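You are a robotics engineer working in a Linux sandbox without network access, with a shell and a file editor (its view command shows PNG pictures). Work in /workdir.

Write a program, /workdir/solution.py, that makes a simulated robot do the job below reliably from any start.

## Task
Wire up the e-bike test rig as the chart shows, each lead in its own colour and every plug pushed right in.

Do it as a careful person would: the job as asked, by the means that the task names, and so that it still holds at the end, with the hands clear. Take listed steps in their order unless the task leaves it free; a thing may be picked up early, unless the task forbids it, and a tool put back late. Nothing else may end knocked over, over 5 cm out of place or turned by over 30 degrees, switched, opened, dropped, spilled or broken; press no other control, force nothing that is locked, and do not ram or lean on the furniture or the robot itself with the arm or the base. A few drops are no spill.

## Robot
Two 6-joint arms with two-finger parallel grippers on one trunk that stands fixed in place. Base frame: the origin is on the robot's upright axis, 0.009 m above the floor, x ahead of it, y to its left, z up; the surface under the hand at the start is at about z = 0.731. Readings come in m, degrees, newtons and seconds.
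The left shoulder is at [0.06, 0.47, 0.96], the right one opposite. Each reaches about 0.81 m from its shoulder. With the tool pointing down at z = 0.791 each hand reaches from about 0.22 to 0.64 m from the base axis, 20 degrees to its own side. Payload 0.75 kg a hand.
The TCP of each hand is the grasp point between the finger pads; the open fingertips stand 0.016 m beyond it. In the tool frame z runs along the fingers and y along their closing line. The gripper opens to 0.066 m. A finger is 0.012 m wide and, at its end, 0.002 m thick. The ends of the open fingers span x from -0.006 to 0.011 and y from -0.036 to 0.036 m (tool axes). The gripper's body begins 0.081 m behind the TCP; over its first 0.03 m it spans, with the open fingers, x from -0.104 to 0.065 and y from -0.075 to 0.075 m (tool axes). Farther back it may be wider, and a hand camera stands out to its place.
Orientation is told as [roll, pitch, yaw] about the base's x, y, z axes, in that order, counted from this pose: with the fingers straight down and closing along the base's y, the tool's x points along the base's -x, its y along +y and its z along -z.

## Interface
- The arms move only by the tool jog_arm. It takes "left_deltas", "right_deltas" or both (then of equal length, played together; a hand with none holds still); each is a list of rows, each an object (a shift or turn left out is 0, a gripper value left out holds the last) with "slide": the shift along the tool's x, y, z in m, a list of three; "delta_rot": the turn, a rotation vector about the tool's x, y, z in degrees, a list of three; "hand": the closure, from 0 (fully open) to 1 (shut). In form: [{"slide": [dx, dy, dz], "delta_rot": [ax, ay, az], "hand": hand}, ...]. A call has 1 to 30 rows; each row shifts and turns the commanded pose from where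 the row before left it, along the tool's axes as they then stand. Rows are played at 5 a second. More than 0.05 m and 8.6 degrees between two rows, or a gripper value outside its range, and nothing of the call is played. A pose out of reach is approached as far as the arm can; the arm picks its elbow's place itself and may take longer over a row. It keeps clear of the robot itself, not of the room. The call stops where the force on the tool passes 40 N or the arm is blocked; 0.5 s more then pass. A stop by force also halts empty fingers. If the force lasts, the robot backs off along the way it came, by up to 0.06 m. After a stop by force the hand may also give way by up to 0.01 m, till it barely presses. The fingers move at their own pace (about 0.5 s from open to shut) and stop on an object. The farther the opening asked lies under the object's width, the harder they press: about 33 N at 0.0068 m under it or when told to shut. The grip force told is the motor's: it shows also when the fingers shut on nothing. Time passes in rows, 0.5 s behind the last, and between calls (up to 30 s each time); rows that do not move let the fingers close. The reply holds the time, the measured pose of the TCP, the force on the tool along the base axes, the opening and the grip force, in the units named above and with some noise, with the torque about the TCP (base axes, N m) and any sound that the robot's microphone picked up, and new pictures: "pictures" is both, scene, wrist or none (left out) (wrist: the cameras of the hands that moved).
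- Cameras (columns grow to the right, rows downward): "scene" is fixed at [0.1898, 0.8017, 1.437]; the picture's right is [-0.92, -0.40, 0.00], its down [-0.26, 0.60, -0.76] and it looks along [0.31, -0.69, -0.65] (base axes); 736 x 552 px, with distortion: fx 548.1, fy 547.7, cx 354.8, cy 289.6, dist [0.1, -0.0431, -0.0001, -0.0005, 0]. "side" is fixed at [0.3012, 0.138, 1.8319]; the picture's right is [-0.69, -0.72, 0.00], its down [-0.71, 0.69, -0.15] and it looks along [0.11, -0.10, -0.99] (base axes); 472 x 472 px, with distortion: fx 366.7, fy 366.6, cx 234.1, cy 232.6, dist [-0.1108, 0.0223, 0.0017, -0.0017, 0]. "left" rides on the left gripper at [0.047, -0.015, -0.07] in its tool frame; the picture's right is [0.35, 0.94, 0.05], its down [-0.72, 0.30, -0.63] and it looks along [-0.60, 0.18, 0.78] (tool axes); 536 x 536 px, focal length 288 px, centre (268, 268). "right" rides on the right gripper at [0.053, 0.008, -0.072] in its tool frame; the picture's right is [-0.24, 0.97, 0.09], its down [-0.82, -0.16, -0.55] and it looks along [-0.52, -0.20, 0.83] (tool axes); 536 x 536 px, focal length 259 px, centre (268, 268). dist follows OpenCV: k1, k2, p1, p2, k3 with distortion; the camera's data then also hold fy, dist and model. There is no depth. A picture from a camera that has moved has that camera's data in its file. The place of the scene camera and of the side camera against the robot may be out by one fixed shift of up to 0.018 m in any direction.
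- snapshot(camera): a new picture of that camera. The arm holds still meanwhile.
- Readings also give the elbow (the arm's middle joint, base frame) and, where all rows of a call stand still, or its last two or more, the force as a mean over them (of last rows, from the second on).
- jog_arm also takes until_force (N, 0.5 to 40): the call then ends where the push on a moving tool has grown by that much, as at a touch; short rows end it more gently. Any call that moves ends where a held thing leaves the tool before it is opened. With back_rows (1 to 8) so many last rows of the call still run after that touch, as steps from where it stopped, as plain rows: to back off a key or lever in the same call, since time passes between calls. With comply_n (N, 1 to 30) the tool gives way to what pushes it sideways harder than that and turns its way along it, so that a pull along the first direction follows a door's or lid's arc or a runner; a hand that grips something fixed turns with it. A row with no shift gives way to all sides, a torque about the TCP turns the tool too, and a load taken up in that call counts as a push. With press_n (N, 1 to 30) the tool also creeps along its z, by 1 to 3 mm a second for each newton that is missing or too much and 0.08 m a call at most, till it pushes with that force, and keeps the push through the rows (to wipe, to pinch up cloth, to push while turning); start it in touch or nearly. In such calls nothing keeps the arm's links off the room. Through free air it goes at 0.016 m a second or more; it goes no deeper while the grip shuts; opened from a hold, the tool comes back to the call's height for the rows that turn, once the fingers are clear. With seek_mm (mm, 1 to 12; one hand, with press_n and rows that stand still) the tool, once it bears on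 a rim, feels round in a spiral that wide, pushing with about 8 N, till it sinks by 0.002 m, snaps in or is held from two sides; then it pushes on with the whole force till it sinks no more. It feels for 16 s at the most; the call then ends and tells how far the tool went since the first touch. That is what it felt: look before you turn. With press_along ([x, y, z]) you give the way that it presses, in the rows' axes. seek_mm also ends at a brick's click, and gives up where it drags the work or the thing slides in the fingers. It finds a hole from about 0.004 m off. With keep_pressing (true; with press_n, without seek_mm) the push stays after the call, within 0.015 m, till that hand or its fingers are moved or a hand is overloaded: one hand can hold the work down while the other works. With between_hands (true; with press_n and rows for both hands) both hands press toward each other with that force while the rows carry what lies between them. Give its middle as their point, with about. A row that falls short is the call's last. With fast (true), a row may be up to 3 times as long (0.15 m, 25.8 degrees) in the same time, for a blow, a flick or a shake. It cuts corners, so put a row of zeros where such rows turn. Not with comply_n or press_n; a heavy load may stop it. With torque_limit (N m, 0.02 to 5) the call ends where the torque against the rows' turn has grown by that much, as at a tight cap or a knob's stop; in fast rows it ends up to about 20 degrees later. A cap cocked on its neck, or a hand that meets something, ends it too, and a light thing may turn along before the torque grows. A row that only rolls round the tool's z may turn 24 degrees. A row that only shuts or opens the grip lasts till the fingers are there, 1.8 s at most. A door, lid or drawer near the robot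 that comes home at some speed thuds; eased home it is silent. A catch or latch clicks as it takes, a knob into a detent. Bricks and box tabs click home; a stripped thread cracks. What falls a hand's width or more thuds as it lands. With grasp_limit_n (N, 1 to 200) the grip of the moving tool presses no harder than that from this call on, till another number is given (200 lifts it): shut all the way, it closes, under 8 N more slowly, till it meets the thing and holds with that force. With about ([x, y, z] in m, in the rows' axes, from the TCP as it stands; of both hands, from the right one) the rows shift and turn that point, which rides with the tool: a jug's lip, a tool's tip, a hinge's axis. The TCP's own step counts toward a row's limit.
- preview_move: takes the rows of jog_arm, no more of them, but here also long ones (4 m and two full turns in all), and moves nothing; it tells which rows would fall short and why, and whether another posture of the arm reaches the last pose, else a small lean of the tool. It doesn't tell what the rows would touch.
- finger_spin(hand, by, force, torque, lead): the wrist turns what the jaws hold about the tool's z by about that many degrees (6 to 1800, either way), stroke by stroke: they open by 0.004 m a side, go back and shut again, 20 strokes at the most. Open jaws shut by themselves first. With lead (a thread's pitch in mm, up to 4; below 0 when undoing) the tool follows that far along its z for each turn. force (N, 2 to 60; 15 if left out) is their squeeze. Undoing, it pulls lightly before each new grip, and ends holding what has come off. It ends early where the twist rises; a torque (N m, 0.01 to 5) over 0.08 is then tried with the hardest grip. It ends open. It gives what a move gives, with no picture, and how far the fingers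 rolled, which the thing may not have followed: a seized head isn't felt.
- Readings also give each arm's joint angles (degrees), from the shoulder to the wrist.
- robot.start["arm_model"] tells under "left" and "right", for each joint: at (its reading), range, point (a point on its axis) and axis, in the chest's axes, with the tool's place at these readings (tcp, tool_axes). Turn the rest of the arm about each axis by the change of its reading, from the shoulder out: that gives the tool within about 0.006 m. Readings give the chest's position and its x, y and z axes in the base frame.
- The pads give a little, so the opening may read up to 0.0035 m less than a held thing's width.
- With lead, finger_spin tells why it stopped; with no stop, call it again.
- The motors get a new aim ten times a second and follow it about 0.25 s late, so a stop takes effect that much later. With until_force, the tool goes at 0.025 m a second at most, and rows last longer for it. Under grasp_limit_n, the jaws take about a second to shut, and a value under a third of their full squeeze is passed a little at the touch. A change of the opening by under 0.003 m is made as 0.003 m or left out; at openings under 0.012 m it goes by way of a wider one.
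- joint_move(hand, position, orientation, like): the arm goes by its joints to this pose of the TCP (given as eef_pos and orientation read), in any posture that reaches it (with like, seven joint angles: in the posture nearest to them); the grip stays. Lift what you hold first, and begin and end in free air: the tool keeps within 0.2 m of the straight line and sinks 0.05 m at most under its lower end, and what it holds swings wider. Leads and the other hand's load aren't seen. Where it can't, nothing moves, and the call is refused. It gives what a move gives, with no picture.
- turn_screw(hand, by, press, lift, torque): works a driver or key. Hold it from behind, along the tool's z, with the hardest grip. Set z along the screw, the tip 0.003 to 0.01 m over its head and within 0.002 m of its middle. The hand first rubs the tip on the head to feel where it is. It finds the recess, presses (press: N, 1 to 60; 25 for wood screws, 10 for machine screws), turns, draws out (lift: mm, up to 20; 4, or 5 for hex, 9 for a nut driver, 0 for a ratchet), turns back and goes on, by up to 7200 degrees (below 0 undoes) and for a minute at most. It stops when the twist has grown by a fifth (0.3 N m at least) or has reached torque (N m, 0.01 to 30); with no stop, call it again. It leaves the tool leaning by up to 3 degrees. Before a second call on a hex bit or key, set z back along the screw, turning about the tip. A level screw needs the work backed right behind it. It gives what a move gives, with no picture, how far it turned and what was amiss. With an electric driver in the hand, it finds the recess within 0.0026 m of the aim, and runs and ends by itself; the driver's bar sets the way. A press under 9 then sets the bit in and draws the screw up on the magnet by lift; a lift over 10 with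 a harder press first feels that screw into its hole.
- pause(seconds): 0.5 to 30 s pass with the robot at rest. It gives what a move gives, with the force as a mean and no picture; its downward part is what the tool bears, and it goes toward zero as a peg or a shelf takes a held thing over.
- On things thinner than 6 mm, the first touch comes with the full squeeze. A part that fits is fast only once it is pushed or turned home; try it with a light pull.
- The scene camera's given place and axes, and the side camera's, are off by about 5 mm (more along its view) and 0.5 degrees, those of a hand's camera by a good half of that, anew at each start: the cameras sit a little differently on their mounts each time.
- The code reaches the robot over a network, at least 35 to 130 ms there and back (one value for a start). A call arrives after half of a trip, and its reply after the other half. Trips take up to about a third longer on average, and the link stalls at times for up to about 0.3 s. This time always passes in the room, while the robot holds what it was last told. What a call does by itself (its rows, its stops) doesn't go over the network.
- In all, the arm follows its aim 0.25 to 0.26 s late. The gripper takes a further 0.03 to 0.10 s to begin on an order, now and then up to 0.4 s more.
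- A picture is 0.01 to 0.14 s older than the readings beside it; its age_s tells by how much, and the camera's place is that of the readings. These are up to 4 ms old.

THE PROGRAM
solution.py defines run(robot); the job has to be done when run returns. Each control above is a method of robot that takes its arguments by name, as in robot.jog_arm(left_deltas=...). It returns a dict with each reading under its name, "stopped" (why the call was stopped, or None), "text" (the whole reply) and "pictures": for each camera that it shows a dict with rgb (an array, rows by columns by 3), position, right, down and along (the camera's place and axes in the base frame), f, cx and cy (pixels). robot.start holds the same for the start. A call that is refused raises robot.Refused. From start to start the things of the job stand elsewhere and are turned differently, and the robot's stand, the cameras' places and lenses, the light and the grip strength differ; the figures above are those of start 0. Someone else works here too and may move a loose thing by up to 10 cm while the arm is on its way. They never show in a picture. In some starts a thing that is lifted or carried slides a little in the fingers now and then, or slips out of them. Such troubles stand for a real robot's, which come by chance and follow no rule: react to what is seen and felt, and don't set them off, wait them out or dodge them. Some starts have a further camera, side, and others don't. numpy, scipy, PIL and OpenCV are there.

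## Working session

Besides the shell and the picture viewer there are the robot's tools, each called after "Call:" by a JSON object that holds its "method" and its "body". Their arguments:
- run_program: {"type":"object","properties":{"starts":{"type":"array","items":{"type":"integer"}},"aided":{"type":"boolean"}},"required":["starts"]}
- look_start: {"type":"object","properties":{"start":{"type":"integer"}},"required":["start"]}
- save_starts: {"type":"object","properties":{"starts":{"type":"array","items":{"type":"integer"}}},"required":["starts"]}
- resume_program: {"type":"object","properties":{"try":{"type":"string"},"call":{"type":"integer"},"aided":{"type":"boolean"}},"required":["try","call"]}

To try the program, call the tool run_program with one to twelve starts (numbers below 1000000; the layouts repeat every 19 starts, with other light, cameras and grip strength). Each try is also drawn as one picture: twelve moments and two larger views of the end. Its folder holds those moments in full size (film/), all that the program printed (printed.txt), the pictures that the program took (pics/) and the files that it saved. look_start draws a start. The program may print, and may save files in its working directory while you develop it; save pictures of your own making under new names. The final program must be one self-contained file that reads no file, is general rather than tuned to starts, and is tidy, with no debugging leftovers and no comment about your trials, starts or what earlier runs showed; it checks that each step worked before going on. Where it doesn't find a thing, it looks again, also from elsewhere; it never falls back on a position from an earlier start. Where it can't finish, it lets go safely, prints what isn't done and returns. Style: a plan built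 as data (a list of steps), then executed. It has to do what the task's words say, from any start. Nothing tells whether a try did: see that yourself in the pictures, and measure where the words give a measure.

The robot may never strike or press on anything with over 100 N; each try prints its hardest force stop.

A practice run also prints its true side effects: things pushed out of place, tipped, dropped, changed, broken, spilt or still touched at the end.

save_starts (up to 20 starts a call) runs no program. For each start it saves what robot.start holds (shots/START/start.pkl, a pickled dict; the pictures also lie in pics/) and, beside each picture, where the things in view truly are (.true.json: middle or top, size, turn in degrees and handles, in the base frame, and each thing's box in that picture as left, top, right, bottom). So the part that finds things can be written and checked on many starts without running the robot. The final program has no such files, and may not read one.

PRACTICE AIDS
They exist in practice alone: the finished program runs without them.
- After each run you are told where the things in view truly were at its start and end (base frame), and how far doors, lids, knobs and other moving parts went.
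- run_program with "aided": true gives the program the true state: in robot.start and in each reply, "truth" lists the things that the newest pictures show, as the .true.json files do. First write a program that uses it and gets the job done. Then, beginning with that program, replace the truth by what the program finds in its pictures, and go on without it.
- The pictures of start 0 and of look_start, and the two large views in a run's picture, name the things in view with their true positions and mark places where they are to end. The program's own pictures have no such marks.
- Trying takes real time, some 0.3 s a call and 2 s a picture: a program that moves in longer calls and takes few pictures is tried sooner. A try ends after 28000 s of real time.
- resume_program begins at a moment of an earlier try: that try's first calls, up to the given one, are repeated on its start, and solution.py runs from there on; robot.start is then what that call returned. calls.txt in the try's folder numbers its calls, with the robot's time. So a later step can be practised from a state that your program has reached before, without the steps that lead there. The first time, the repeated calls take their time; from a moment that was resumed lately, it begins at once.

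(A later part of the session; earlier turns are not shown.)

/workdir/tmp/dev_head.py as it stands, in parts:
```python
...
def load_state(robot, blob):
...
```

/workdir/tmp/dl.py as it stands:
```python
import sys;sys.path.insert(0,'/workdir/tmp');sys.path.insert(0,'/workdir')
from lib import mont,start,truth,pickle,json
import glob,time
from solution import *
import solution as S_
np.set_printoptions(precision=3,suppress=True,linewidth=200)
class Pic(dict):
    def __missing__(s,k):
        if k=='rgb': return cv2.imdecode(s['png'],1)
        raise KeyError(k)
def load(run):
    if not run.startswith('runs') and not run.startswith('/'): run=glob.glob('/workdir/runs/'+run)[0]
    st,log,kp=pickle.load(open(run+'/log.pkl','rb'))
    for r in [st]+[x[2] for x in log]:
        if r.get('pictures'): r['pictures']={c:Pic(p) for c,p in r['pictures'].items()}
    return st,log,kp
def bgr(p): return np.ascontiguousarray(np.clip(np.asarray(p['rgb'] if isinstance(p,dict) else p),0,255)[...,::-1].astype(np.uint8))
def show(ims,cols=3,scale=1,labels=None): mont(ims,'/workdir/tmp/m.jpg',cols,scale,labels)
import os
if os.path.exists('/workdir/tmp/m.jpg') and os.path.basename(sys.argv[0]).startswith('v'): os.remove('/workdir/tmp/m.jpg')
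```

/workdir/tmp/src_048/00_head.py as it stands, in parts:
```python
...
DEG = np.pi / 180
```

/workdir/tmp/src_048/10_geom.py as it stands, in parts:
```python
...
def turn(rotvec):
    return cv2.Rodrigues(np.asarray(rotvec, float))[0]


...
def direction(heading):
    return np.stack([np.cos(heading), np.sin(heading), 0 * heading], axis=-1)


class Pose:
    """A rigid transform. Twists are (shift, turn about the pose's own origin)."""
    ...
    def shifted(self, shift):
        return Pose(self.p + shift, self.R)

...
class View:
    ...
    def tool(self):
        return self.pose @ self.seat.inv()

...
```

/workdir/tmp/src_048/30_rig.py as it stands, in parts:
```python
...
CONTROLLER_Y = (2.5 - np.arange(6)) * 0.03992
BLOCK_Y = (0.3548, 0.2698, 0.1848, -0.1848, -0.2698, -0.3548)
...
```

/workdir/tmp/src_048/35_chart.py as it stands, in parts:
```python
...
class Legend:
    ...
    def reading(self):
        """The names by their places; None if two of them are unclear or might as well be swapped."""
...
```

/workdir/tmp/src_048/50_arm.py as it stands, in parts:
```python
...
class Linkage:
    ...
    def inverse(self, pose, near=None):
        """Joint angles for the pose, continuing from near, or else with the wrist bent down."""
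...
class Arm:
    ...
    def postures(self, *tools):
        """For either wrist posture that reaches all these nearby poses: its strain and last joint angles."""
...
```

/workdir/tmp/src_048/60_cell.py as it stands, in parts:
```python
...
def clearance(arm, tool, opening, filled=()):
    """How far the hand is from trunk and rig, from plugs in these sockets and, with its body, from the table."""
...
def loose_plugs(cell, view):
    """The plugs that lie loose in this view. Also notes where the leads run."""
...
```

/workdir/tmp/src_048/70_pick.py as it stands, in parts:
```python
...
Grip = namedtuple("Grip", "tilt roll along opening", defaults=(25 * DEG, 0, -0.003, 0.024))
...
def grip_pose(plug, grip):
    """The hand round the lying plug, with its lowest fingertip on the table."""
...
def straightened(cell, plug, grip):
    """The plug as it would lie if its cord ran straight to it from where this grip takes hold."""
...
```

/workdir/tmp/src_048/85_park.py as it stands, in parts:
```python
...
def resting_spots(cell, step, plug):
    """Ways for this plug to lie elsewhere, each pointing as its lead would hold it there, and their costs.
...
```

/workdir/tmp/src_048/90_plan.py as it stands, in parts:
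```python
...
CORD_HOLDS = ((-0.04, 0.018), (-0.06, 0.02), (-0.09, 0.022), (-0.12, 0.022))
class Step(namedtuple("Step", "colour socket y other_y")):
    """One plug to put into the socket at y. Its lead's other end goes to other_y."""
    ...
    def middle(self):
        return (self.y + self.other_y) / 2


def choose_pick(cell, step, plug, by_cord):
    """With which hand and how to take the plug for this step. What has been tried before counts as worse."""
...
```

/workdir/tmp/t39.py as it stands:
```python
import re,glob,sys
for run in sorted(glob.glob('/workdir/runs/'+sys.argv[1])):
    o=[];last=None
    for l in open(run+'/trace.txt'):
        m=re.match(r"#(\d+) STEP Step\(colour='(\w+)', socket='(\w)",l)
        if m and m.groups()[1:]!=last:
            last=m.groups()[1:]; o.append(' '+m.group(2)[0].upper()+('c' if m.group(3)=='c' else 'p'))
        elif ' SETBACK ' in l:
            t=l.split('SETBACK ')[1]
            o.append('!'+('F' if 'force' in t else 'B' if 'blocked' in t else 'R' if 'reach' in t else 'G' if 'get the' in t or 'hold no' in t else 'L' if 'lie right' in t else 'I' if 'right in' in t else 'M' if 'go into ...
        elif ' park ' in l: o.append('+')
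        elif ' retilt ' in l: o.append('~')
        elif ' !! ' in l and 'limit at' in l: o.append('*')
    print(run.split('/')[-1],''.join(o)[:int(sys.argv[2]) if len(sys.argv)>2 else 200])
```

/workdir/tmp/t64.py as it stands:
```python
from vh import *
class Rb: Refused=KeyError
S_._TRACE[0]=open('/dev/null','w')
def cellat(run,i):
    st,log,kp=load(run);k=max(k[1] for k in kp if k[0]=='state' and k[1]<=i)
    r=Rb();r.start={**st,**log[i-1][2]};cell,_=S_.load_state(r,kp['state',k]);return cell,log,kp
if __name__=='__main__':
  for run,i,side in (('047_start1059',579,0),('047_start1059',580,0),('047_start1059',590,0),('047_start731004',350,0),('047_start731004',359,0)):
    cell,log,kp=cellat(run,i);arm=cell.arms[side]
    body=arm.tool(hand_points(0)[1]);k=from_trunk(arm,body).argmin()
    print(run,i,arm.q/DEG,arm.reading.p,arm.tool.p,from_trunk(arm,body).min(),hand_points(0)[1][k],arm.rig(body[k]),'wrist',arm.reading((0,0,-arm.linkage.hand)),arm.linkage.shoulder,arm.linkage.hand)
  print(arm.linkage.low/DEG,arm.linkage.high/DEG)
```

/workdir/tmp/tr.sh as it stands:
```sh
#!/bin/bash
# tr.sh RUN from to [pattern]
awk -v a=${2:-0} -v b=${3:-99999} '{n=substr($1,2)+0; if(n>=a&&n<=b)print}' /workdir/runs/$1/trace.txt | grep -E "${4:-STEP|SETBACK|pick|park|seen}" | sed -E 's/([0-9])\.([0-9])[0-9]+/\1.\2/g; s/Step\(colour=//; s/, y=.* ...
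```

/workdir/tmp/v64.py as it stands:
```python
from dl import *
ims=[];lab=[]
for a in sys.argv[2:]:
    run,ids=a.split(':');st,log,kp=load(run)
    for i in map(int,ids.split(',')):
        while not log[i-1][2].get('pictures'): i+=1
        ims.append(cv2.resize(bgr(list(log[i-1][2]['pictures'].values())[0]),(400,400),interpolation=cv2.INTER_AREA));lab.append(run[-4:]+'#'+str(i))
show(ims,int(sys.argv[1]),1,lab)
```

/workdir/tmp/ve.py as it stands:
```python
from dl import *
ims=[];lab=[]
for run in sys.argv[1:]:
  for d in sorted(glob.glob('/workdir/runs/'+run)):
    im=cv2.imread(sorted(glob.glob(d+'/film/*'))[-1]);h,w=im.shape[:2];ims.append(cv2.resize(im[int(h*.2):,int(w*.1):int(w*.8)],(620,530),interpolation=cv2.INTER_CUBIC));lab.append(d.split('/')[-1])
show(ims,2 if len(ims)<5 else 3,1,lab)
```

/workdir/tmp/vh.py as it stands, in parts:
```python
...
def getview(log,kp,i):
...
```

```bash
cd /workdir/tmp; python3 t39.py '048*' 200; ./tr.sh ../runs/048_start1059 0 2000 'STEP|pick|SETB|grasp|haul|park|!!|entry|retilt|seen|held' 230 400 | grep -A50 -m1 "STEP 'purple" | head -50; python3 ve.py '048*'
```

```text
048_start100002  Yc Yp Pp Pc Oc Op Bc Bp Gp Gc Rc Rp
048_start1034  Yc Yp Pp Pc Bc Bp Gp Gc Oc Op Rc~~!R529+ Rp
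048_start1059  Yc Yp Bc Bp Rc Rp Pp*!M379+ Pc!G459!W464!W465!W466!W467!W468!W469 Oc Op Gp~ Gc Pc!W651!W652!W653!W654!W655!W656!W657!W665!W666!W667!W668!W669!W670!W671!W679!W680!W681!W682!W683!W684!W685
048_start3000  Yc+ Yp Pp!M257+ Pc Bc Bp!I466!I490!I556!I582!I606 Rc Rp Oc Op Gp Gc
048_start3001  Bc+ Bp Yc Yp Gp~ Gc Rc Rp Pp Pc Oc Op
048_start3002 * Yc Yp Bc Bp Rc Rp Pp Pc Oc Op Gp Gc
048_start3003  Bc!I62 Bp!M175+ Yc Yp Rc Rp~ Oc!G413 Op Pp+ Pc Gp Gc
048_start3004  Rc Rp Oc Op Bc Bp Yc!L300+ Yp Pp Pc Gp Gc
048_start3005  Bc+ Bp Yc Yp Rc Rp!G272 Pp Pc!I419 Oc Op Gp Gc
048_start3006  Bc Bp Yc Yp Pp Pc Rc Rp Oc Op Gp Gc
048_start3007  Yc Yp Pp Pc Oc Op Bc Bp Gp Gc Rc+ Rp
048_start731004  Yc Yp Pp Pc Bc Bp Rc Rp Oc Op!G417 Gp+ Gc
#275 STEP 'purple', 'TAIL LAMP'
#276 pick 0.2 left [-111.5 -286.6 -29.2] -33.9 [25.0 0.0 -3.0] True [-24.7 23.8 106.1 25.6 33.1 127.2]
#282 grasp -3.0 30.0 11.2
#283 held 0.7 [2.4 0.0 12.2] [50.6 -0.0 26.7] tip [-105.9 -287.7 28.4] [-32.4 -2.7] w 11.2
#288 held 0.8 [2.5 0.1 11.8] [50.6 0.0 26.8] tip [-37.9 -272.8 33.5] [0.3 0.2] w 11.2
#288 entry 0.0 0.0 [-21.2 35.4 88.4 32.1 50.3 97.0]
#290 held 0.8 [3.0 -0.1 10.5] [51.1 0.0 25.8] tip [-4.5 -268.8 5.2] [0.4 1.5] w 11.2
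#322 !! 476.8 stopped in row 1 (left hand): the force on the tool passed its limit at 40 N (the readings are from after the stop); the commanded pose is now the measured one
#323 held 0.8 [2.8 -0.3 10.6] [51.8 -0.0 24.3] tip [2.4 -270.7 1.1] [-0.1 2.5] w 11.2
#328 held 0.8 [2.7 -0.1 10.3] [49.5 -0.3 28.8] tip [-4.5 -267.8 -0.9] [0.3 -3.4] w 11.2
#340 held 0.8 [2.7 -0.2 10.8] [51.3 -0.0 25.4] tip [-1.3 -267.2 -4.8] [-0.1 1.7] w 11.2
#344 held 0.7 [2.5 -0.1 11.2] [51.3 -0.2 25.4] tip [-5.1 -268.7 2.8] [0.2 1.2] w 11.2
#360 held 0.8 [2.7 -0.2 10.4] [50.4 0.0 27.2] tip [0.6 -271.7 2.2] [0.0 -1.5] w 11.2
#364 held 0.8 [2.5 -0.1 11.7] [52.5 -0.0 22.8] tip [-6.4 -268.0 6.4] [0.1 4.2] w 11.2
#377 held 0.8 [2.6 -0.2 10.7] [50.5 -0.0 26.9] tip [0.7 -270.3 2.6] [-0.1 -2.0] w 11.2
#379 SETBACK the plug did not go into the socket
#387 park 3.0 [-140.0 60.0 -28.5] 90.0 [-2.1 11.8 127.9 18.1 63.1 34.2]
#394 STEP 'purple', 'TAIL LAMP'
#396 pick 0.9 left [-137.9 53.6 -30.8] 100.7 [25.0 0.0 -3.0] True [1.1 13.3 123.9 13.4 65.2 30.2]
#402 grasp -3.0 30.0 11.4
#403 held 0.8 [2.7 -0.0 10.9] [49.6 -0.0 28.5] tip [-138.9 58.3 33.8] [56.2 -4.7] w 11.2
#408 held 0.8 [2.7 -0.0 12.1] [51.3 -0.3 25.4] tip [-39.6 -273.2 32.9] [0.3 4.0] w 11.2
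#408 entry 0.0 0.0 [-21.9 35.5 89.2 35.2 49.8 94.0]
#410 held 0.8 [2.7 -0.0 11.8] [50.9 -0.3 26.1] tip [-5.4 -270.8 6.6] [0.3 1.1] w 11.2
#437 seen purple -0.2 1.0 [10.6 0.0 -0.0] [0.2 0.8]
#437 STEP 'purple', 'controller 3'
#438 pick 3.8 left [-164.5 0.8 -30.9] 76.5 [19.0 0.0 -3.0] True [-12.6 9.1 128.3 13.9 57.8 39.5]
#443 grasp -5.5 20.0 9.9
#444 held 0.7 [2.8 -1.1 21.2] [50.5 -0.3 26.9] tip [-164.7 1.4 23.8] [54.8 -9.0] w 9.4
#445 held 0.6 [3.4 -1.4 20.9] [53.8 -1.6 19.5] tip [-39.7 21.1 36.5] [0.0 8.3] w 9.4
#445 entry 0.7 7.0 [2.6 3.2 142.1 53.0 29.4 96.0]
#447 held 0.6 [4.3 -1.6 19.7] [55.5 -1.7 14.0] tip [-6.0 19.5 6.0] [-0.2 9.0] w 9.4
#458 !! 644.1 stopped in row 1 (left hand): the held thing left the tool; the commanded pose is now the measured one
#459 SETBACK the fingers hold no plug
#461 STEP 'purple', 'controller 3'
#464 SETBACK no hand can take the plug where it lies
#464 STEP 'purple', 'controller 3'
#465 SETBACK no hand can take the plug where it lies
#465 STEP 'purple', 'controller 3'
#466 SETBACK no hand can take the plug where it lies
#466 STEP 'purple', 'controller 3'
#467 SETBACK no hand can take the plug where it lies
#467 STEP 'purple', 'controller 3'
#468 SETBACK no hand can take the plug where it lies
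#468 STEP 'purple', 'controller 3'
#469 SETBACK no hand can take the plug where it lies
#469 STEP 'orange', 'controller 5'
#471 pick 0.4 left [-184.7 25.6 -29.7] 71.1 [25.0 0.0 -3.0] True [-18.0 7.0 134.0 18.5 59.5 36.2]
#477 grasp -3.0 30.0 11.2
#478 held 0.9 [2.5 0.0 11.7] [51.3 0.0 25.4] tip [-183.0 28.2 33.4] [54.1 -1.4] w 11.2
```

View /workdir/tmp/m.jpg

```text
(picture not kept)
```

```bash
cd /workdir/tmp; ./tr.sh ../runs/048_start3002 0 24 '!!|spot|cal |labels|chart' 200 30; ./tr.sh ../runs/048_start1034 515 530 'STEP|pick|SETB|grasp|haul|park|!!|entry|retilt' 230 20;  ./tr.sh ../runs/048_start3000 420 640 'STEP|pick|SETB|grasp|haul|park|!!|entry|retilt|seen|held' 150 60
```

```text
#4 spot left 21
#4 cal left 21 [-6.1 -2.7 -17.3 0.8 -1.9 -0.0] 1.9
#5 cal left 15 [-18.9 12.7 0.4 1.7 -0.9 1.6] 1.9
#6 cal left 35 [-0.2 0.7 -1.0 0.0 -0.2 0.0] 0.6
#6 labels ['BRAKE', 'DISPLAY', 'HEADLAMP', 'HORN', 'TAIL LAMP', 'THROTTLE'] [0.4 0.9 0.3 0.9 0.4 0.9 0.4 0.9 0.4 0.9 0.0 0.0]
#7 cal left 46 [0.7 0.0 1.0 0.0 -0.0 0.1] 0.6
#8 cal left 32 [-1.0 0.6 -0.5 -0.2 -0.4 -0.2] 1.5
#9 cal left 37 [1.3 -2.4 1.1 0.3 -0.2 0.1] 3.2
#11 cal right 33 [7.0 13.8 -21.5 0.7 0.1 2.1] 1.3
#12 cal right 20 [0.6 4.3 0.8 -0.2 0.0 0.0] 1.1
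#13 cal right 35 [-1.1 -1.1 0.2 0.3 -0.5 -0.3] 0.9
#14 !! 35.4 stopped in row 5 (right hand): the force on the tool passed its limit at 44 N (the readings are from after the stop); the commanded pose is now the measured one
#18 cal left 31 [-0.2 0.6 -0.3 0.4 -0.2 0.2] 2.0
#19 cal left 24 [-0.4 0.4 -0.1 0.1 -0.1 0.1] 0.9
#20 cal left 0 [0.0 0.0 0.0 0.0 0.0 0.0] 0.0
#20 chart ['yellow', 'red', 'purple', 'green', 'orange', 'blue'] [0.5 0.9 0.7 0.9 0.0 0.9 0.0 0.9 0.7 0.9 0.0 1.0]
#20 chart ['HEADLAMP', 'BRAKE', 'TAIL LAMP', 'DISPLAY', 'THROTTLE', 'HORN'] [0.4 0.9 0.5 0.9 0.4 0.9 0.3 0.9 0.4 0.9 0.0 0.0]
#21 cal left 30 [1.3 0.3 -0.2 0.2 -0.0 0.0] 1.1
#22 cal left 28 [0.0 0.4 -0.1 0.1 0.0 -0.0] 0.4
#23 cal left 35 [0.5 -0.3 -0.1 0.0 -0.0 0.0] 0.3
#24 cal left 25 [-0.0 0.2 -1.3 0.2 0.3 -0.0] 2.7
#517 grasp -3.0 18.0 11.1
#519 retilt 6.5 [-119.0 64.8 -18.2] -28.6 31.0
#528 grasp -3.0 18.0 11.1
#529 SETBACK the right arm cannot reach there
#421 pick 2.5 right [-223.1 -192.2 -32.2] -91.4 [25.0 0.0 -3.0] True [55.3 32.1 92.5 -11.3 77.0 -29.7]
#427 grasp -5.5 20.0 11.3
#428 held 0.9 [3.6 -0.9 17.4] [51.7 0.0 24.5] tip [-222.1 -195.6 29.9] [-57.2 -0.6] w 11.3
#429 held 0.8 [4.0 -0.6 16.3] [50.3 -0.0 27.3] tip [-40.0 -185.8 32.4] [0.1 -2.9] w 11.2
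#429 entry 0.4 0.0 [38.8 27.3 102.4 -22.7 32.3 -123.6]
#431 held 0.8 [3.9 -0.7 17.2] [51.8 0.1 24.3] tip [-7.0 -185.3 1.9] [0.1 2.0] w 11.2
#463 held 0.7 [0.6 -0.6 16.8] [44.8 -0.2 35.6] tip [6.1 -184.0 -3.4] [0.7 -11.5] w 11.3
#466 seen blue -0.1 0.8 [7.5 -0.0 0.0] [-1.5 -0.2]
#466 SETBACK the plug is not right in
#466 STEP 'blue', 'HORN'
#467 seen blue -0.1 0.8 [7.6 0.4 1.1] [-1.4 -1.0]
#470 held 0.8 [7.3 0.4 6.1] [43.0 0.4 37.8] tip [4.8 -184.3 -0.3] [-0.1 -15.8] w 11.2
#487 held 0.7 [0.9 0.3 3.6] [43.7 0.1 37.0] tip [5.5 -184.7 -1.0] [-0.0 -14.2] w 11.3
#490 seen blue -0.1 0.9 [7.5 -0.0 0.0] [-3.2 0.0]
#490 SETBACK the plug is not right in
#490 STEP 'blue', 'HORN'
#491 seen blue -0.1 0.8 [7.6 0.2 1.1] [-3.4 -1.0]
#494 held 0.9 [7.2 -0.1 8.7] [47.4 -0.1 32.1] tip [6.0 -184.6 -0.1] [0.0 -9.1] w 11.2
#511 held 0.7 [1.7 -0.4 7.7] [45.5 0.0 34.7] tip [5.7 -183.8 -3.2] [0.1 -12.6] w 11.3
#523 held 0.7 [1.3 -0.7 9.0] [49.2 -0.0 29.2] tip [-16.3 -160.8 -9.1] [2.6 -7.6] w 11.3
#525 held 0.7 [1.4 -0.6 8.7] [49.1 0.1 29.4] tip [-35.0 -182.9 34.9] [-0.3 3.0] w 11.3
#525 entry 0.0 0.0 [40.5 28.0 107.1 -44.9 25.5 -101.1]
#527 held 0.7 [1.4 -0.6 8.9] [50.6 0.1 26.7] tip [-7.2 -184.5 2.8] [0.1 4.0] w 11.3
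#553 held 0.7 [-1.2 0.2 2.9] [42.8 -0.1 38.0] tip [5.6 -184.8 -0.1] [0.1 -11.2] w 11.2
#556 seen blue -0.1 0.8 [7.7 0.1 -0.1] [-1.4 -0.4]
#556 SETBACK the plug is not right in
#556 STEP 'blue', 'HORN'
#557 seen blue -0.1 0.8 [7.8 0.1 1.2] [-2.1 -0.5]
#560 held 0.9 [8.6 0.4 5.9] [45.3 0.2 35.0] tip [5.3 -184.4 0.2] [0.0 -12.5] w 11.2
#579 held 0.8 [2.3 0.3 4.1] [44.0 0.0 36.6] tip [5.1 -184.5 -1.0] [0.0 -14.9] w 11.3
#582 seen blue -0.1 0.9 [7.4 0.0 -0.2] [-2.1 -0.1]
#582 SETBACK the plug is not right in
#582 STEP 'blue', 'HORN'
#583 seen blue -0.1 0.8 [7.3 0.0 1.0] [-2.3 -0.6]
#586 held 0.8 [7.8 0.2 7.8] [45.7 0.2 34.5] tip [5.4 -184.2 -0.6] [-0.0 -12.1] w 11.2
#603 held 0.7 [1.3 -0.6 8.8] [48.4 0.1 30.5] tip [6.2 -183.6 -3.4] [0.0 -7.8] w 11.3
#606 seen blue -0.1 0.9 [7.0 0.0 -0.2] [-1.2 -0.4]
#606 SETBACK the plug is not right in
#606 STEP 'blue', 'HORN'
#607 seen blue -0.1 0.8 [7.1 0.4 0.6] [-1.4 0.0]
#610 held 0.9 [8.2 0.4 8.2] [48.3 0.3 30.7] tip [5.8 -184.3 -0.2] [0.2 -7.3] w 11.3
#625 seen blue -0.1 0.9 [10.7 0.1 -0.4] [-0.8 1.1]
#625 STEP 'red', 'controller 2'
#632 pick 2.3 right [-198.2 -285.5 -30.0] -64.0 [31.0 0.0 -3.0] True [51.6 19.8 116.9 -29.3 60.9 -46.1]
#638 grasp -3.0 30.0 11.3
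#639 held 0.8 [3.0 -0.3 15.0] [49.0 -0.0 29.5] tip [-193.1 -285.0 35.0] [-51.6 -0.7] w 11.3
```

```bash
cd /workdir/tmp; cat > t67.py <<'E'
from t64 import *
for run,i,step,side in (('048_start1059',465,Step('purple','c3',CONTROLLER_Y[2],BLOCK_Y[4]),0),):
    cell,log,kp=cellat(run,i-1);arm=cell.arms[side]
    plugs=[p for p in loose_plugs(cell,getview(log,kp,i)) if p.colour==step.colour]
    for p in plugs:
        c=choose_pick(cell,step,p,False);print(run,p,c.cost)
        for hold in CORD_HOLDS:
          tg=straightened(cell,p,Grip(0,0,*hold));print(hold,tg)
          for t in (25,0,-15):
            s=''
            for r in (-28,-20,-10,0,10,20,28):
                pose=grip_pose(tg,Grip(t*DEG,r*DEG,*hold));hover=pose.shifted(.07*Z-.03*direction(tg.heading))
                s+=f"{len(list(arm.postures(pose,hover)))}/{clearance(arm,pose,.024,cell.filled)*1e3:4.0f}/{clearance(arm,hover,.036,cell.filled)*1e3:4.0f}  "
            print(f'{t:4}',s)
          print([(round(c.cost,1),c.what.middle[:2],round(c.what.heading/DEG)) for c in resting_spots(cell,step,tg)[:3]])
E
python3 t67.py
```

```text
048_start1059 Plug(colour='purple', middle=array([-0.012,  0.019, -0.022]), axis=array([-0.998, -0.06 , -0.   ]), share=np.float64(0.9861111111111112)) inf
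(-0.04, 0.018) Plug(colour='purple', middle=array([-0.012,  0.021, -0.029]), axis=array([-1.  ,  0.01, -0.  ]), share=0.0)
  25 1/-121/-107  1/-121/-101  1/-121/ -94  1/-119/ -89  1/-122/ -94  1/-122/-101  2/-122/-107  
   0 2/ -73/ -63  2/ -73/ -54  1/ -73/ -44  1/ -74/ -38  1/ -74/ -44  2/ -74/ -54  2/ -74/ -63  
 -15 2/ -46/ -45  2/ -46/ -35  2/ -46/ -30  1/ -46/ -23  1/ -46/ -30  2/ -47/ -36  2/ -47/ -45  
[(np.float64(2.6), array([-0.11,  0.  ]), 138), (np.float64(2.8), array([-0.11 , -0.015]), 142), (np.float64(2.9), array([-0.095,  0.   ]), 136)]
(-0.06, 0.02) Plug(colour='purple', middle=array([-0.012,  0.021, -0.029]), axis=array([-1.  ,  0.01, -0.  ]), share=0.0)
  25 1/-141/-107  1/-134/-101  1/-125/ -94  1/-123/ -89  1/-125/ -94  1/-134/-101  2/-142/-107  
   0 2/ -93/ -63  2/ -93/ -54  1/ -93/ -49  1/ -94/ -46  1/ -94/ -50  2/ -94/ -54  2/ -94/ -63  
 -15 2/ -66/ -50  2/ -66/ -40  2/ -66/ -34  1/ -66/ -29  1/ -66/ -35  2/ -67/ -40  2/ -67/ -50  
[(np.float64(2.6), array([-0.11,  0.  ]), 138), (np.float64(2.8), array([-0.11 , -0.015]), 142), (np.float64(2.9), array([-0.095,  0.   ]), 136)]
(-0.09, 0.022) Plug(colour='purple', middle=array([-0.012,  0.021, -0.029]), axis=array([-1.  ,  0.01, -0.  ]), share=0.0)
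  25 0/-153/-107  1/-153/-101  1/-153/ -94  1/-153/ -90  1/-153/ -94  1/-153/-101  1/-153/-107  
   0 2/-123/ -77  2/-123/ -75  1/-114/ -72  1/-108/ -70  1/-114/ -72  1/-124/ -76  2/-124/ -78  
 -15 2/ -95/ -57  2/ -95/ -57  2/ -89/ -57  1/ -82/ -57  1/ -89/ -57  2/ -97/ -57  2/ -97/ -57  
[(np.float64(2.6), array([-0.11,  0.  ]), 138), (np.float64(2.8), array([-0.11 , -0.015]), 142), (np.float64(2.9), array([-0.095,  0.   ]), 136)]
(-0.12, 0.022) Plug(colour='purple', middle=array([-0.012,  0.021, -0.029]), axis=array([-1.  ,  0.01, -0.  ]), share=0.0)
  25 0/-177/-114  0/-171/-112  0/-164/-109  0/-159/-104  1/-164/-109  1/-171/-112  1/-177/-115  
   0 2/-133/ -99  2/-124/ -97  1/-114/ -95  1/-108/ -95  1/-114/ -96  1/-124/ -98  2/-133/-100  
 -15 2/-110/ -87  2/-105/ -87  2/ -94/ -87  1/ -88/ -87  1/ -94/ -87  2/-105/ -87  2/-110/ -87  
[(np.float64(2.6), array([-0.11,  0.  ]), 138), (np.float64(2.8), array([-0.11 , -0.015]), 142), (np.float64(2.9), array([-0.095,  0.   ]), 136)]
```

```bash
cd /workdir/tmp; cat > t68.py <<'E'
from t64 import *
st,log,kp=load('048_start3002');k=min(k[1] for k in kp if k[0]=='state')
for i in (10,11,12,13,14,15,16):
    r=Rb();r.start={**st,**log[i-1][2]};cell,_=S_.load_state(r,kp['state',k]);arm=cell.arms[1]
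    print(i,log[i-1][0],len(log[i-1][1].get('right_deltas',[])),arm.q/DEG,arm.tool.p,arm.reading.p,arm.force,round(clearance(arm,arm.tool,.066),3),arm.tool.R[:,2])
print(log[13][2]['text'][:1200]);print([np.round(np.r_[r['slide'],r.get('delta_rot',0)],3) for r in log[13][1]['right_deltas'] if 'slide' in r])
E
python3 t68.py; ls ../runs/048_start3002/film; python3 v64.py 3 048_start1059:465,651,445 048_start3002:12,13 048_start3000:487
```

```text
10 jog_arm 0 [  7.838  -8.097 115.621   0.021  73.381   7.631] [-0.291 -0.838  0.192] [ 0.357 -0.429  0.976] [3.8 0.  1.3] 0.106 [-0.011  0.002 -1.   ]
11 jog_arm 9 [46.247 52.651 38.72  -7.576 55.42  72.685] [-0.111 -0.396  0.14 ] [0.549 0.009 0.922] [-6.4 -7.3 -1.2] 0.105 [ 0.451  0.335 -0.827]
12 jog_arm 9 [ 43.466  59.848  38.954  -2.187  40.074 159.392] [-0.075 -0.384  0.081] [0.584 0.02  0.863] [-5.8 -5.8  1.2] 0.04 [ 0.485  0.45  -0.75 ]
13 jog_arm 23 [  52.979   66.491   31.64   -38.609   44.911 -127.815] [-0.096 -0.352  0.072] [0.564 0.052 0.854] [-5.4 -8.   1.3] 0.067 [ 0.724  0.249 -0.644]
14 jog_arm 14 [ 48.432  52.55   66.647 -29.321  51.483 -94.75 ] [-0.155 -0.493 -0.014] [ 0.501 -0.088  0.769] [-1.7 -0.1  0.4] 0.035 [ 0.431 -0.084 -0.899]
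15 jog_arm 4 [ 48.986  46.774  65.906 -27.691  56.541 -98.484] [-0.157 -0.487  0.045] [ 0.5   -0.082  0.828] [ 1.5  2.  -2.7] 0.092 [ 0.443 -0.073 -0.894]
16 joint_move 0 [ 48.987  46.757  66.088 -27.611  56.423 -98.635] [-0.157 -0.488  0.044] [ 0.499 -0.083  0.827] [2.2 2.6 0.3] 0.092 [ 0.441 -0.072 -0.894]
time: 35.4
left_eef_pos: [0.3601, 0.4328, 0.9805]
left_orientation: [0.1, 0.2, -0.4]
left_contact_force: [1.1, 0.3, 0.4]
left_wrist_torque: [-0.02, 0.09, 0.01]
left_width: 0.066
left_finger_force: 0.0
left_joint angles: [7.1, -8.3, 0.0, 114.8, -0.1, 73.8, 6.7]
left_elbow: [0.0759, 0.4681, 1.2651]
right_eef_pos: [0.5011, -0.088, 0.7692]
right_orientation: [-3.6, 25.7, 159.0]
right_contact_force: [-1.7, -0.1, 0.4]
right_wrist_torque: [-0.11, 0.11, -0.1]
right_width: 0.066
right_finger_force: 0.0
right_joint angles: [48.4, 52.6, 0.0, 66.6, -29.3, 51.6, -94.8]
right_elbow: [0.2419, -0.265, 1.0951]
right joints allow a turn about the tool's z of: [270.0, -80.0]
chest position: [0.0, -0.0001, 0.9604]
chest axes: [[1.0, -0.0001, 0.0], [0.0001, 1.0, -0.0001], [0.0, 0.0001, 1.0]]
stops so far: 1, the hardest at 44 N
stopped in row 5 (right hand): the force on the tool passed its limit at 44 N (the readings are from after the stop); the commanded pose is now the measured one
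[array([-0.009,  0.038, -0.032, -4.107, -7.301, 13.169]), array([-0.007,  0.039, -0.027, -4.548, -5.046, 14.065]), array([ 0.001,  0.041, -0.023, -4.772, -3.451, 14.471]), array([ 0.01 ,  0.041, -0.019, -4.794, -2.201, 14.708]), array([ 0.019,  0.037, -0.016, -4.64 , -1.188, 14.874]), array([ 0.027,  0.032, -0.013, -4.352, -0.385, 15.004]), array([ 0.033,  0.024, -0.011, -3.977,  0.215, 15.112]), array([ 0.037,  0.015, -0.009, -3.538,  0.645, 15.209]), array([ 0.038,  0.005, -0.008, -3.13 ,  0.876, 15.287]), array([ 0.037, -0.005, -0.007, -2.737,  0.97 , 15.357]), array([ 0.033, -0.013, -0.007, -2.434,  0.948, 15.409]), array([ 0.027, -0.021, -0.007, -2.21 ,  0.855, 15.448]), array([ 0.02 , -0.026, -0.007, -2.071,  0.732, 15.474]), array([0, 0, 0, 0])]
00_0s.png
01_41s.png
02_72s.png
03_108s.png
04_151s.png
05_196s.png
06_270s.png
07_338s.png
08_465s.png
09_637s.png
10_706s.png
11_813s.png
```

View /workdir/tmp/m.jpg

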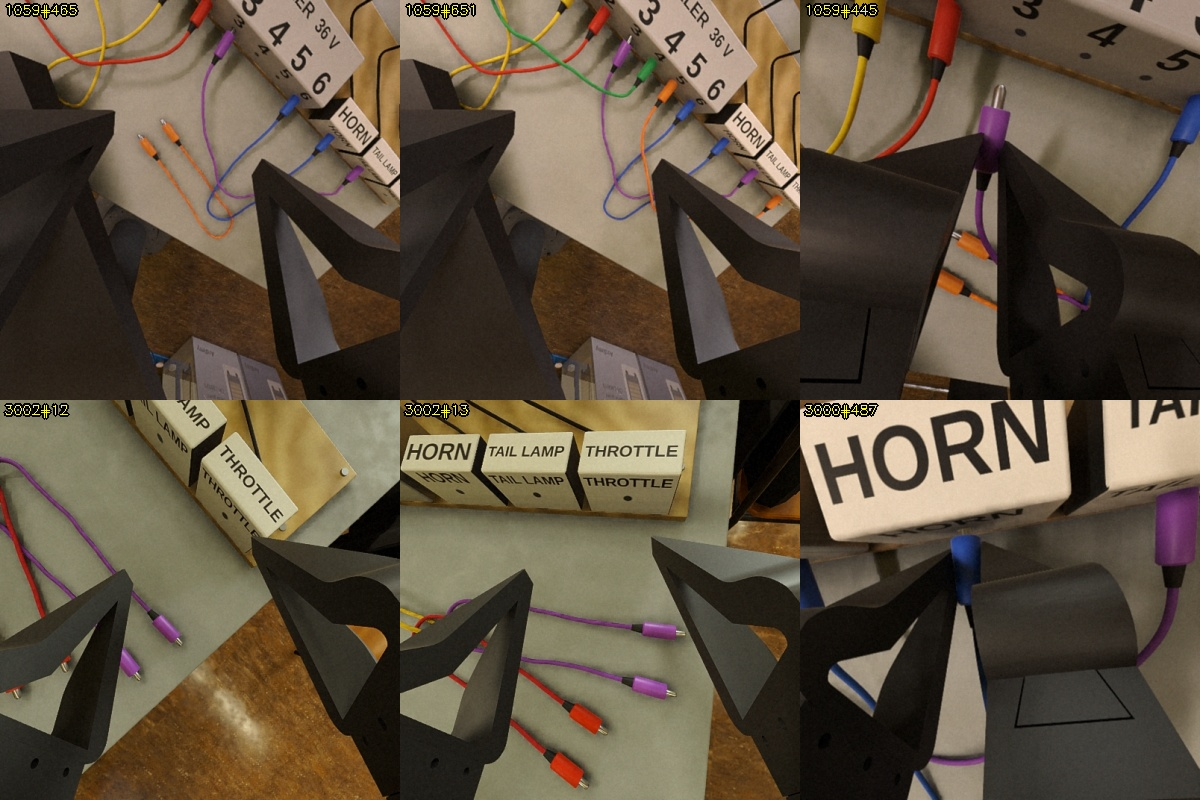

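```bash
cd /workdir/tmp; cat >> t68.py <<'E'
r=Rb();r.start={**st,**log[12][2]};cell,_=S_.load_state(r,kp['state',k]);arm=cell.arms[1];P=arm.reading;q=arm.q
for row in log[13][1]['right_deltas']:
    P=P@Pose(row['slide'],turn(np.array(row.get('delta_rot',[0,0,0]))*DEG));q=arm.linkage.inverse(P,q);print('row',P.p,q/DEG)
E
python3 t68.py | grep ^row; grep -h "stopped in row" ../runs/03[4-9]*/trace.txt ../runs/04*/trace.txt | grep -v "in row 1 " | cut -c1-110 | head -30;  grep -l "stopped in row [2-9]" ../runs/03[4-9]*/trace.txt ../runs/04*/trace.txt
```

```text
row [0.548 0.007 0.868] [  51.463   55.106   47.695  -34.873   47.615 -116.243]
row [ 0.53  -0.036  0.88 ] [  49.968   46.657   59.2    -31.466   50.265 -104.299]
row [ 0.512 -0.077  0.891] [ 48.201  39.467  68.462 -28.175  52.839 -92.525]
row [ 0.494 -0.118  0.902] [ 46.127  33.041  76.296 -24.982  55.351 -80.984]
row [ 0.477 -0.158  0.912] [ 43.708  27.139  83.098 -21.882  57.799 -69.707]
row [ 0.461 -0.197  0.922] [ 40.9    21.626  89.089 -18.875  60.177 -58.725]
row [ 0.445 -0.235  0.932] [ 37.659  16.424  94.398 -15.961  62.482 -48.067]
row [ 0.429 -0.271  0.942] [ 33.966  11.504  99.093 -13.18   64.704 -37.719]
row [ 0.414 -0.306  0.952] [ 29.763   6.837 103.228 -10.492  66.841 -27.749]
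row [ 0.4   -0.34   0.961] [ 25.05    2.441 106.818  -7.935  68.883 -18.129]
row [ 0.386 -0.372  0.969] [ 19.8    -1.669 109.88   -5.484  70.831  -8.895]
row [ 0.373 -0.403  0.978] [ 14.023  -5.454 112.417  -3.143  72.684  -0.029]
row [ 0.36  -0.432  0.986] [  7.747  -8.865 114.43   -0.903  74.445   8.492]
row [ 0.36  -0.432  0.986] [  7.747  -8.865 114.43   -0.903  74.445   8.492]
#535 !! 865.100 stopped in row 4 (left hand): the force on the tool passed its limit at 40 N (the readings are
#535 SETBACK a move was cut short (stopped in row 4 (left hand): the force on the tool passed its limit at 40 
#783 !! 1343.100 stopped in row 4 (left hand): the force on the tool passed its limit at 40 N (the readings ar
#783 SETBACK a move was cut short (stopped in row 4 (left hand): the force on the tool passed its limit at 40 
#1054 !! 1821.300 stopped in row 7 (left hand): the force on the tool passed its limit at 40 N (the readings a
#1054 SETBACK a move was cut short (stopped in row 7 (left hand): the force on the tool passed its limit at 40
#1210 !! 2141.300 stopped in row 5 (left hand): the force on the tool passed its limit at 48 N (the readings a
#1210 SETBACK a move was cut short (stopped in row 5 (left hand): the force on the tool passed its limit at 48
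#1304 !! 2339.400 stopped in row 5 (left hand): the held thing left the tool; the commanded pose is now the me
#1304 SETBACK a move was cut short (stopped in row 5 (left hand): the held thing left the tool; the commanded 
#1338 !! 2408.100 stopped in row 5 (left hand): the arm was blocked; the commanded pose is now the measured on
#1338 SETBACK a move was cut short (stopped in row 5 (left hand): the arm was blocked; the commanded pose is n
#1432 !! 2594.100 stopped in row 7 (left hand): the force on the tool passed its limit at 44 N (the readings a
#1432 SETBACK a move was cut short (stopped in row 7 (left hand): the force on the tool passed its limit at 44
#1972 !! 3671.300 stopped in row 10 (left hand): the held thing left the tool; the commanded pose is now the m
#1972 SETBACK a move was cut short (stopped in row 10 (left hand): the held thing left the tool; the commanded
#2087 !! 3900.800 stopped in row 6 (left hand): the force on the tool passed its limit at 42 N (the readings a
#2087 SETBACK a move was cut short (stopped in row 6 (left hand): the force on the tool passed its limit at 42
#2461 !! 4643.600 stopped in row 8 (left hand): the force on the tool passed its limit at 40 N (the readings a
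#2461 SETBACK a move was cut short (stopped in row 8 (left hand): the force on the tool passed its limit at 40
#328 !! 480.900 stopped in row 6 (left hand): the force on the tool passed its limit at 40 N (the readings are
#14 !! 35.400 stopped in row 5 (right hand): the force on the tool passed its limit at 44 N (the readings are 
../runs/040_start1022/trace.txt
../runs/040_start1028/trace.txt
../runs/048_start3002/trace.txt
```

```bash
cd /workdir && cat mk.sh && wc -l src/* && cat src/00_head.py src/10_geom.py
```

```text
#!/bin/bash
# usage: mk.sh extra files...
cd /workdir; cat src/00_head.py tmp/dev_head.py $(ls src/[1-9]*.py) "$@" tmp/dev_tail.py > solution.py; python3 -c "import solution"
    22 src/00_head.py
   108 src/10_geom.py
   138 src/20_print.py
    81 src/30_rig.py
    61 src/35_chart.py
   281 src/40_plugs.py
   309 src/50_arm.py
   315 src/60_cell.py
   194 src/70_pick.py
   180 src/80_insert.py
   240 src/85_park.py
   229 src/90_plan.py
  2158 total
"""Wire up the e-bike test rig as its chart shows.

The hand cameras find the rig by its lettering and read the chart and the port
labels. From these a plan is built, one step for each plug. A plug is picked up
with its pin towards the hand camera, so that pin and socket are seen together;
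it is steered into the socket by eye, pushed home, and checked after letting go.

Rig frame: origin in the middle of the row of sockets, x into them, y to the
left, z up. Lengths are in metres; angles in radians unless they say otherwise.
"""
from collections import namedtuple
from contextlib import suppress
from functools import lru_cache
from itertools import combinations, permutations, product

import cv2
import numpy as np
from scipy.optimize import linear_sum_assignment
from scipy.spatial.transform import Rotation

X, Y, Z = np.eye(3)
DEG = np.pi / 180


# ------------------------------------------------------------------ geometry

def unit(v):
    return v / np.linalg.norm(v, axis=-1, keepdims=True)


def turn(rotvec):
    return cv2.Rodrigues(np.asarray(rotvec, float))[0]


def rotvec(matrix):
    return Rotation.from_matrix(matrix).as_rotvec()


def skew(v):
    return np.array([[0, -v[2], v[1]], [v[2], 0, -v[0]], [-v[1], v[0], 0]])


def wrap(angle):
    return (angle + np.pi) % (2 * np.pi) - np.pi


def direction(heading):
    return np.stack([np.cos(heading), np.sin(heading), 0 * heading], axis=-1)


class Pose:
    """A rigid transform. Twists are (shift, turn about the pose's own origin)."""

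    def __init__(self, p=(0, 0, 0), R=np.eye(3)):
        self.p, self.R = np.array(p, float), np.array(R, float)

    def __matmul__(self, other):
        return Pose(self.p + self.R @ other.p, self.R @ other.R)

    def __call__(self, points):
        return np.asarray(points) @ self.R.T + self.p

    def inv(self):
        return Pose(-self.R.T @ self.p, self.R.T)

    def shifted(self, shift):
        return Pose(self.p + shift, self.R)

    def plus(self, twist):
        return Pose(self.p + twist[:3], turn(twist[3:]) @ self.R)

    def minus(self, other):
        return np.r_[self.p - other.p, rotvec(self.R @ other.R.T)]


def frame(position, axes):
    u, _, vt = np.linalg.svd(np.array(axes, float).T)
    return Pose(position, u @ vt)


def camera_pose(picture):
    return frame(picture["position"], [picture[k] for k in ("right", "down", "along")])


class View:
    """A hand camera's picture, with the poses of the camera and of its hand."""

    def __init__(self, picture, pose, seat, palette):
        self.pose, self.seat, self.palette, self.f = pose, seat, palette, picture["f"]
        self.rgb = np.asarray(picture["rgb"], np.float32)
        self.grey = cv2.cvtColor(self.rgb, cv2.COLOR_RGB2GRAY)
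        self.centre = np.array([picture["cx"], picture["cy"]]) - 0.5
        self.agree = 0  # how many of the rig's marks bear the pose out

    @property
    def tool(self):
        return self.pose @ self.seat.inv()

    def local(self, points):
        return (np.asarray(points) - self.pose.p) @ self.pose.R

    def project(self, points):
        q = self.local(points)
        return self.centre + self.f * q[..., :2] / np.maximum(q[..., 2:], 1e-4)

    def colours(self, points):
        return sample(self.rgb, self.project(points)[None])

    def rays(self, pixels):
        xy = (np.asarray(pixels) - self.centre) / self.f
        return np.concatenate([xy, np.ones_like(xy[..., :1])], -1) @ self.pose.R.T

    def on_level(self, pixels, z):
        rays = self.rays(pixels)
        return self.pose.p + rays * (z - self.pose.p[2]) / np.minimum(rays[..., 2:], -1e-3)

    def inside(self, pixels, margin=2):
        size = np.array(self.grey.shape[::-1])
        return np.all((pixels >= margin) & (pixels <= size - 1 - margin), axis=-1)


def sample(image, pixels):
    """Interpolate an image at a two-dimensional array of pixel positions."""
    pixels = np.clip(pixels, -10, 5000).astype(np.float32)
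    return cv2.remap(image, pixels, None, cv2.INTER_LINEAR, borderMode=cv2.BORDER_REPLICATE)


def vertex(before, peak, after):
    """Where the parabola through three samples has its top, from the middle one."""
    return np.clip(0.5 * (after - before) / np.maximum(2 * peak - before - after, 1e-9), -1, 1)
```

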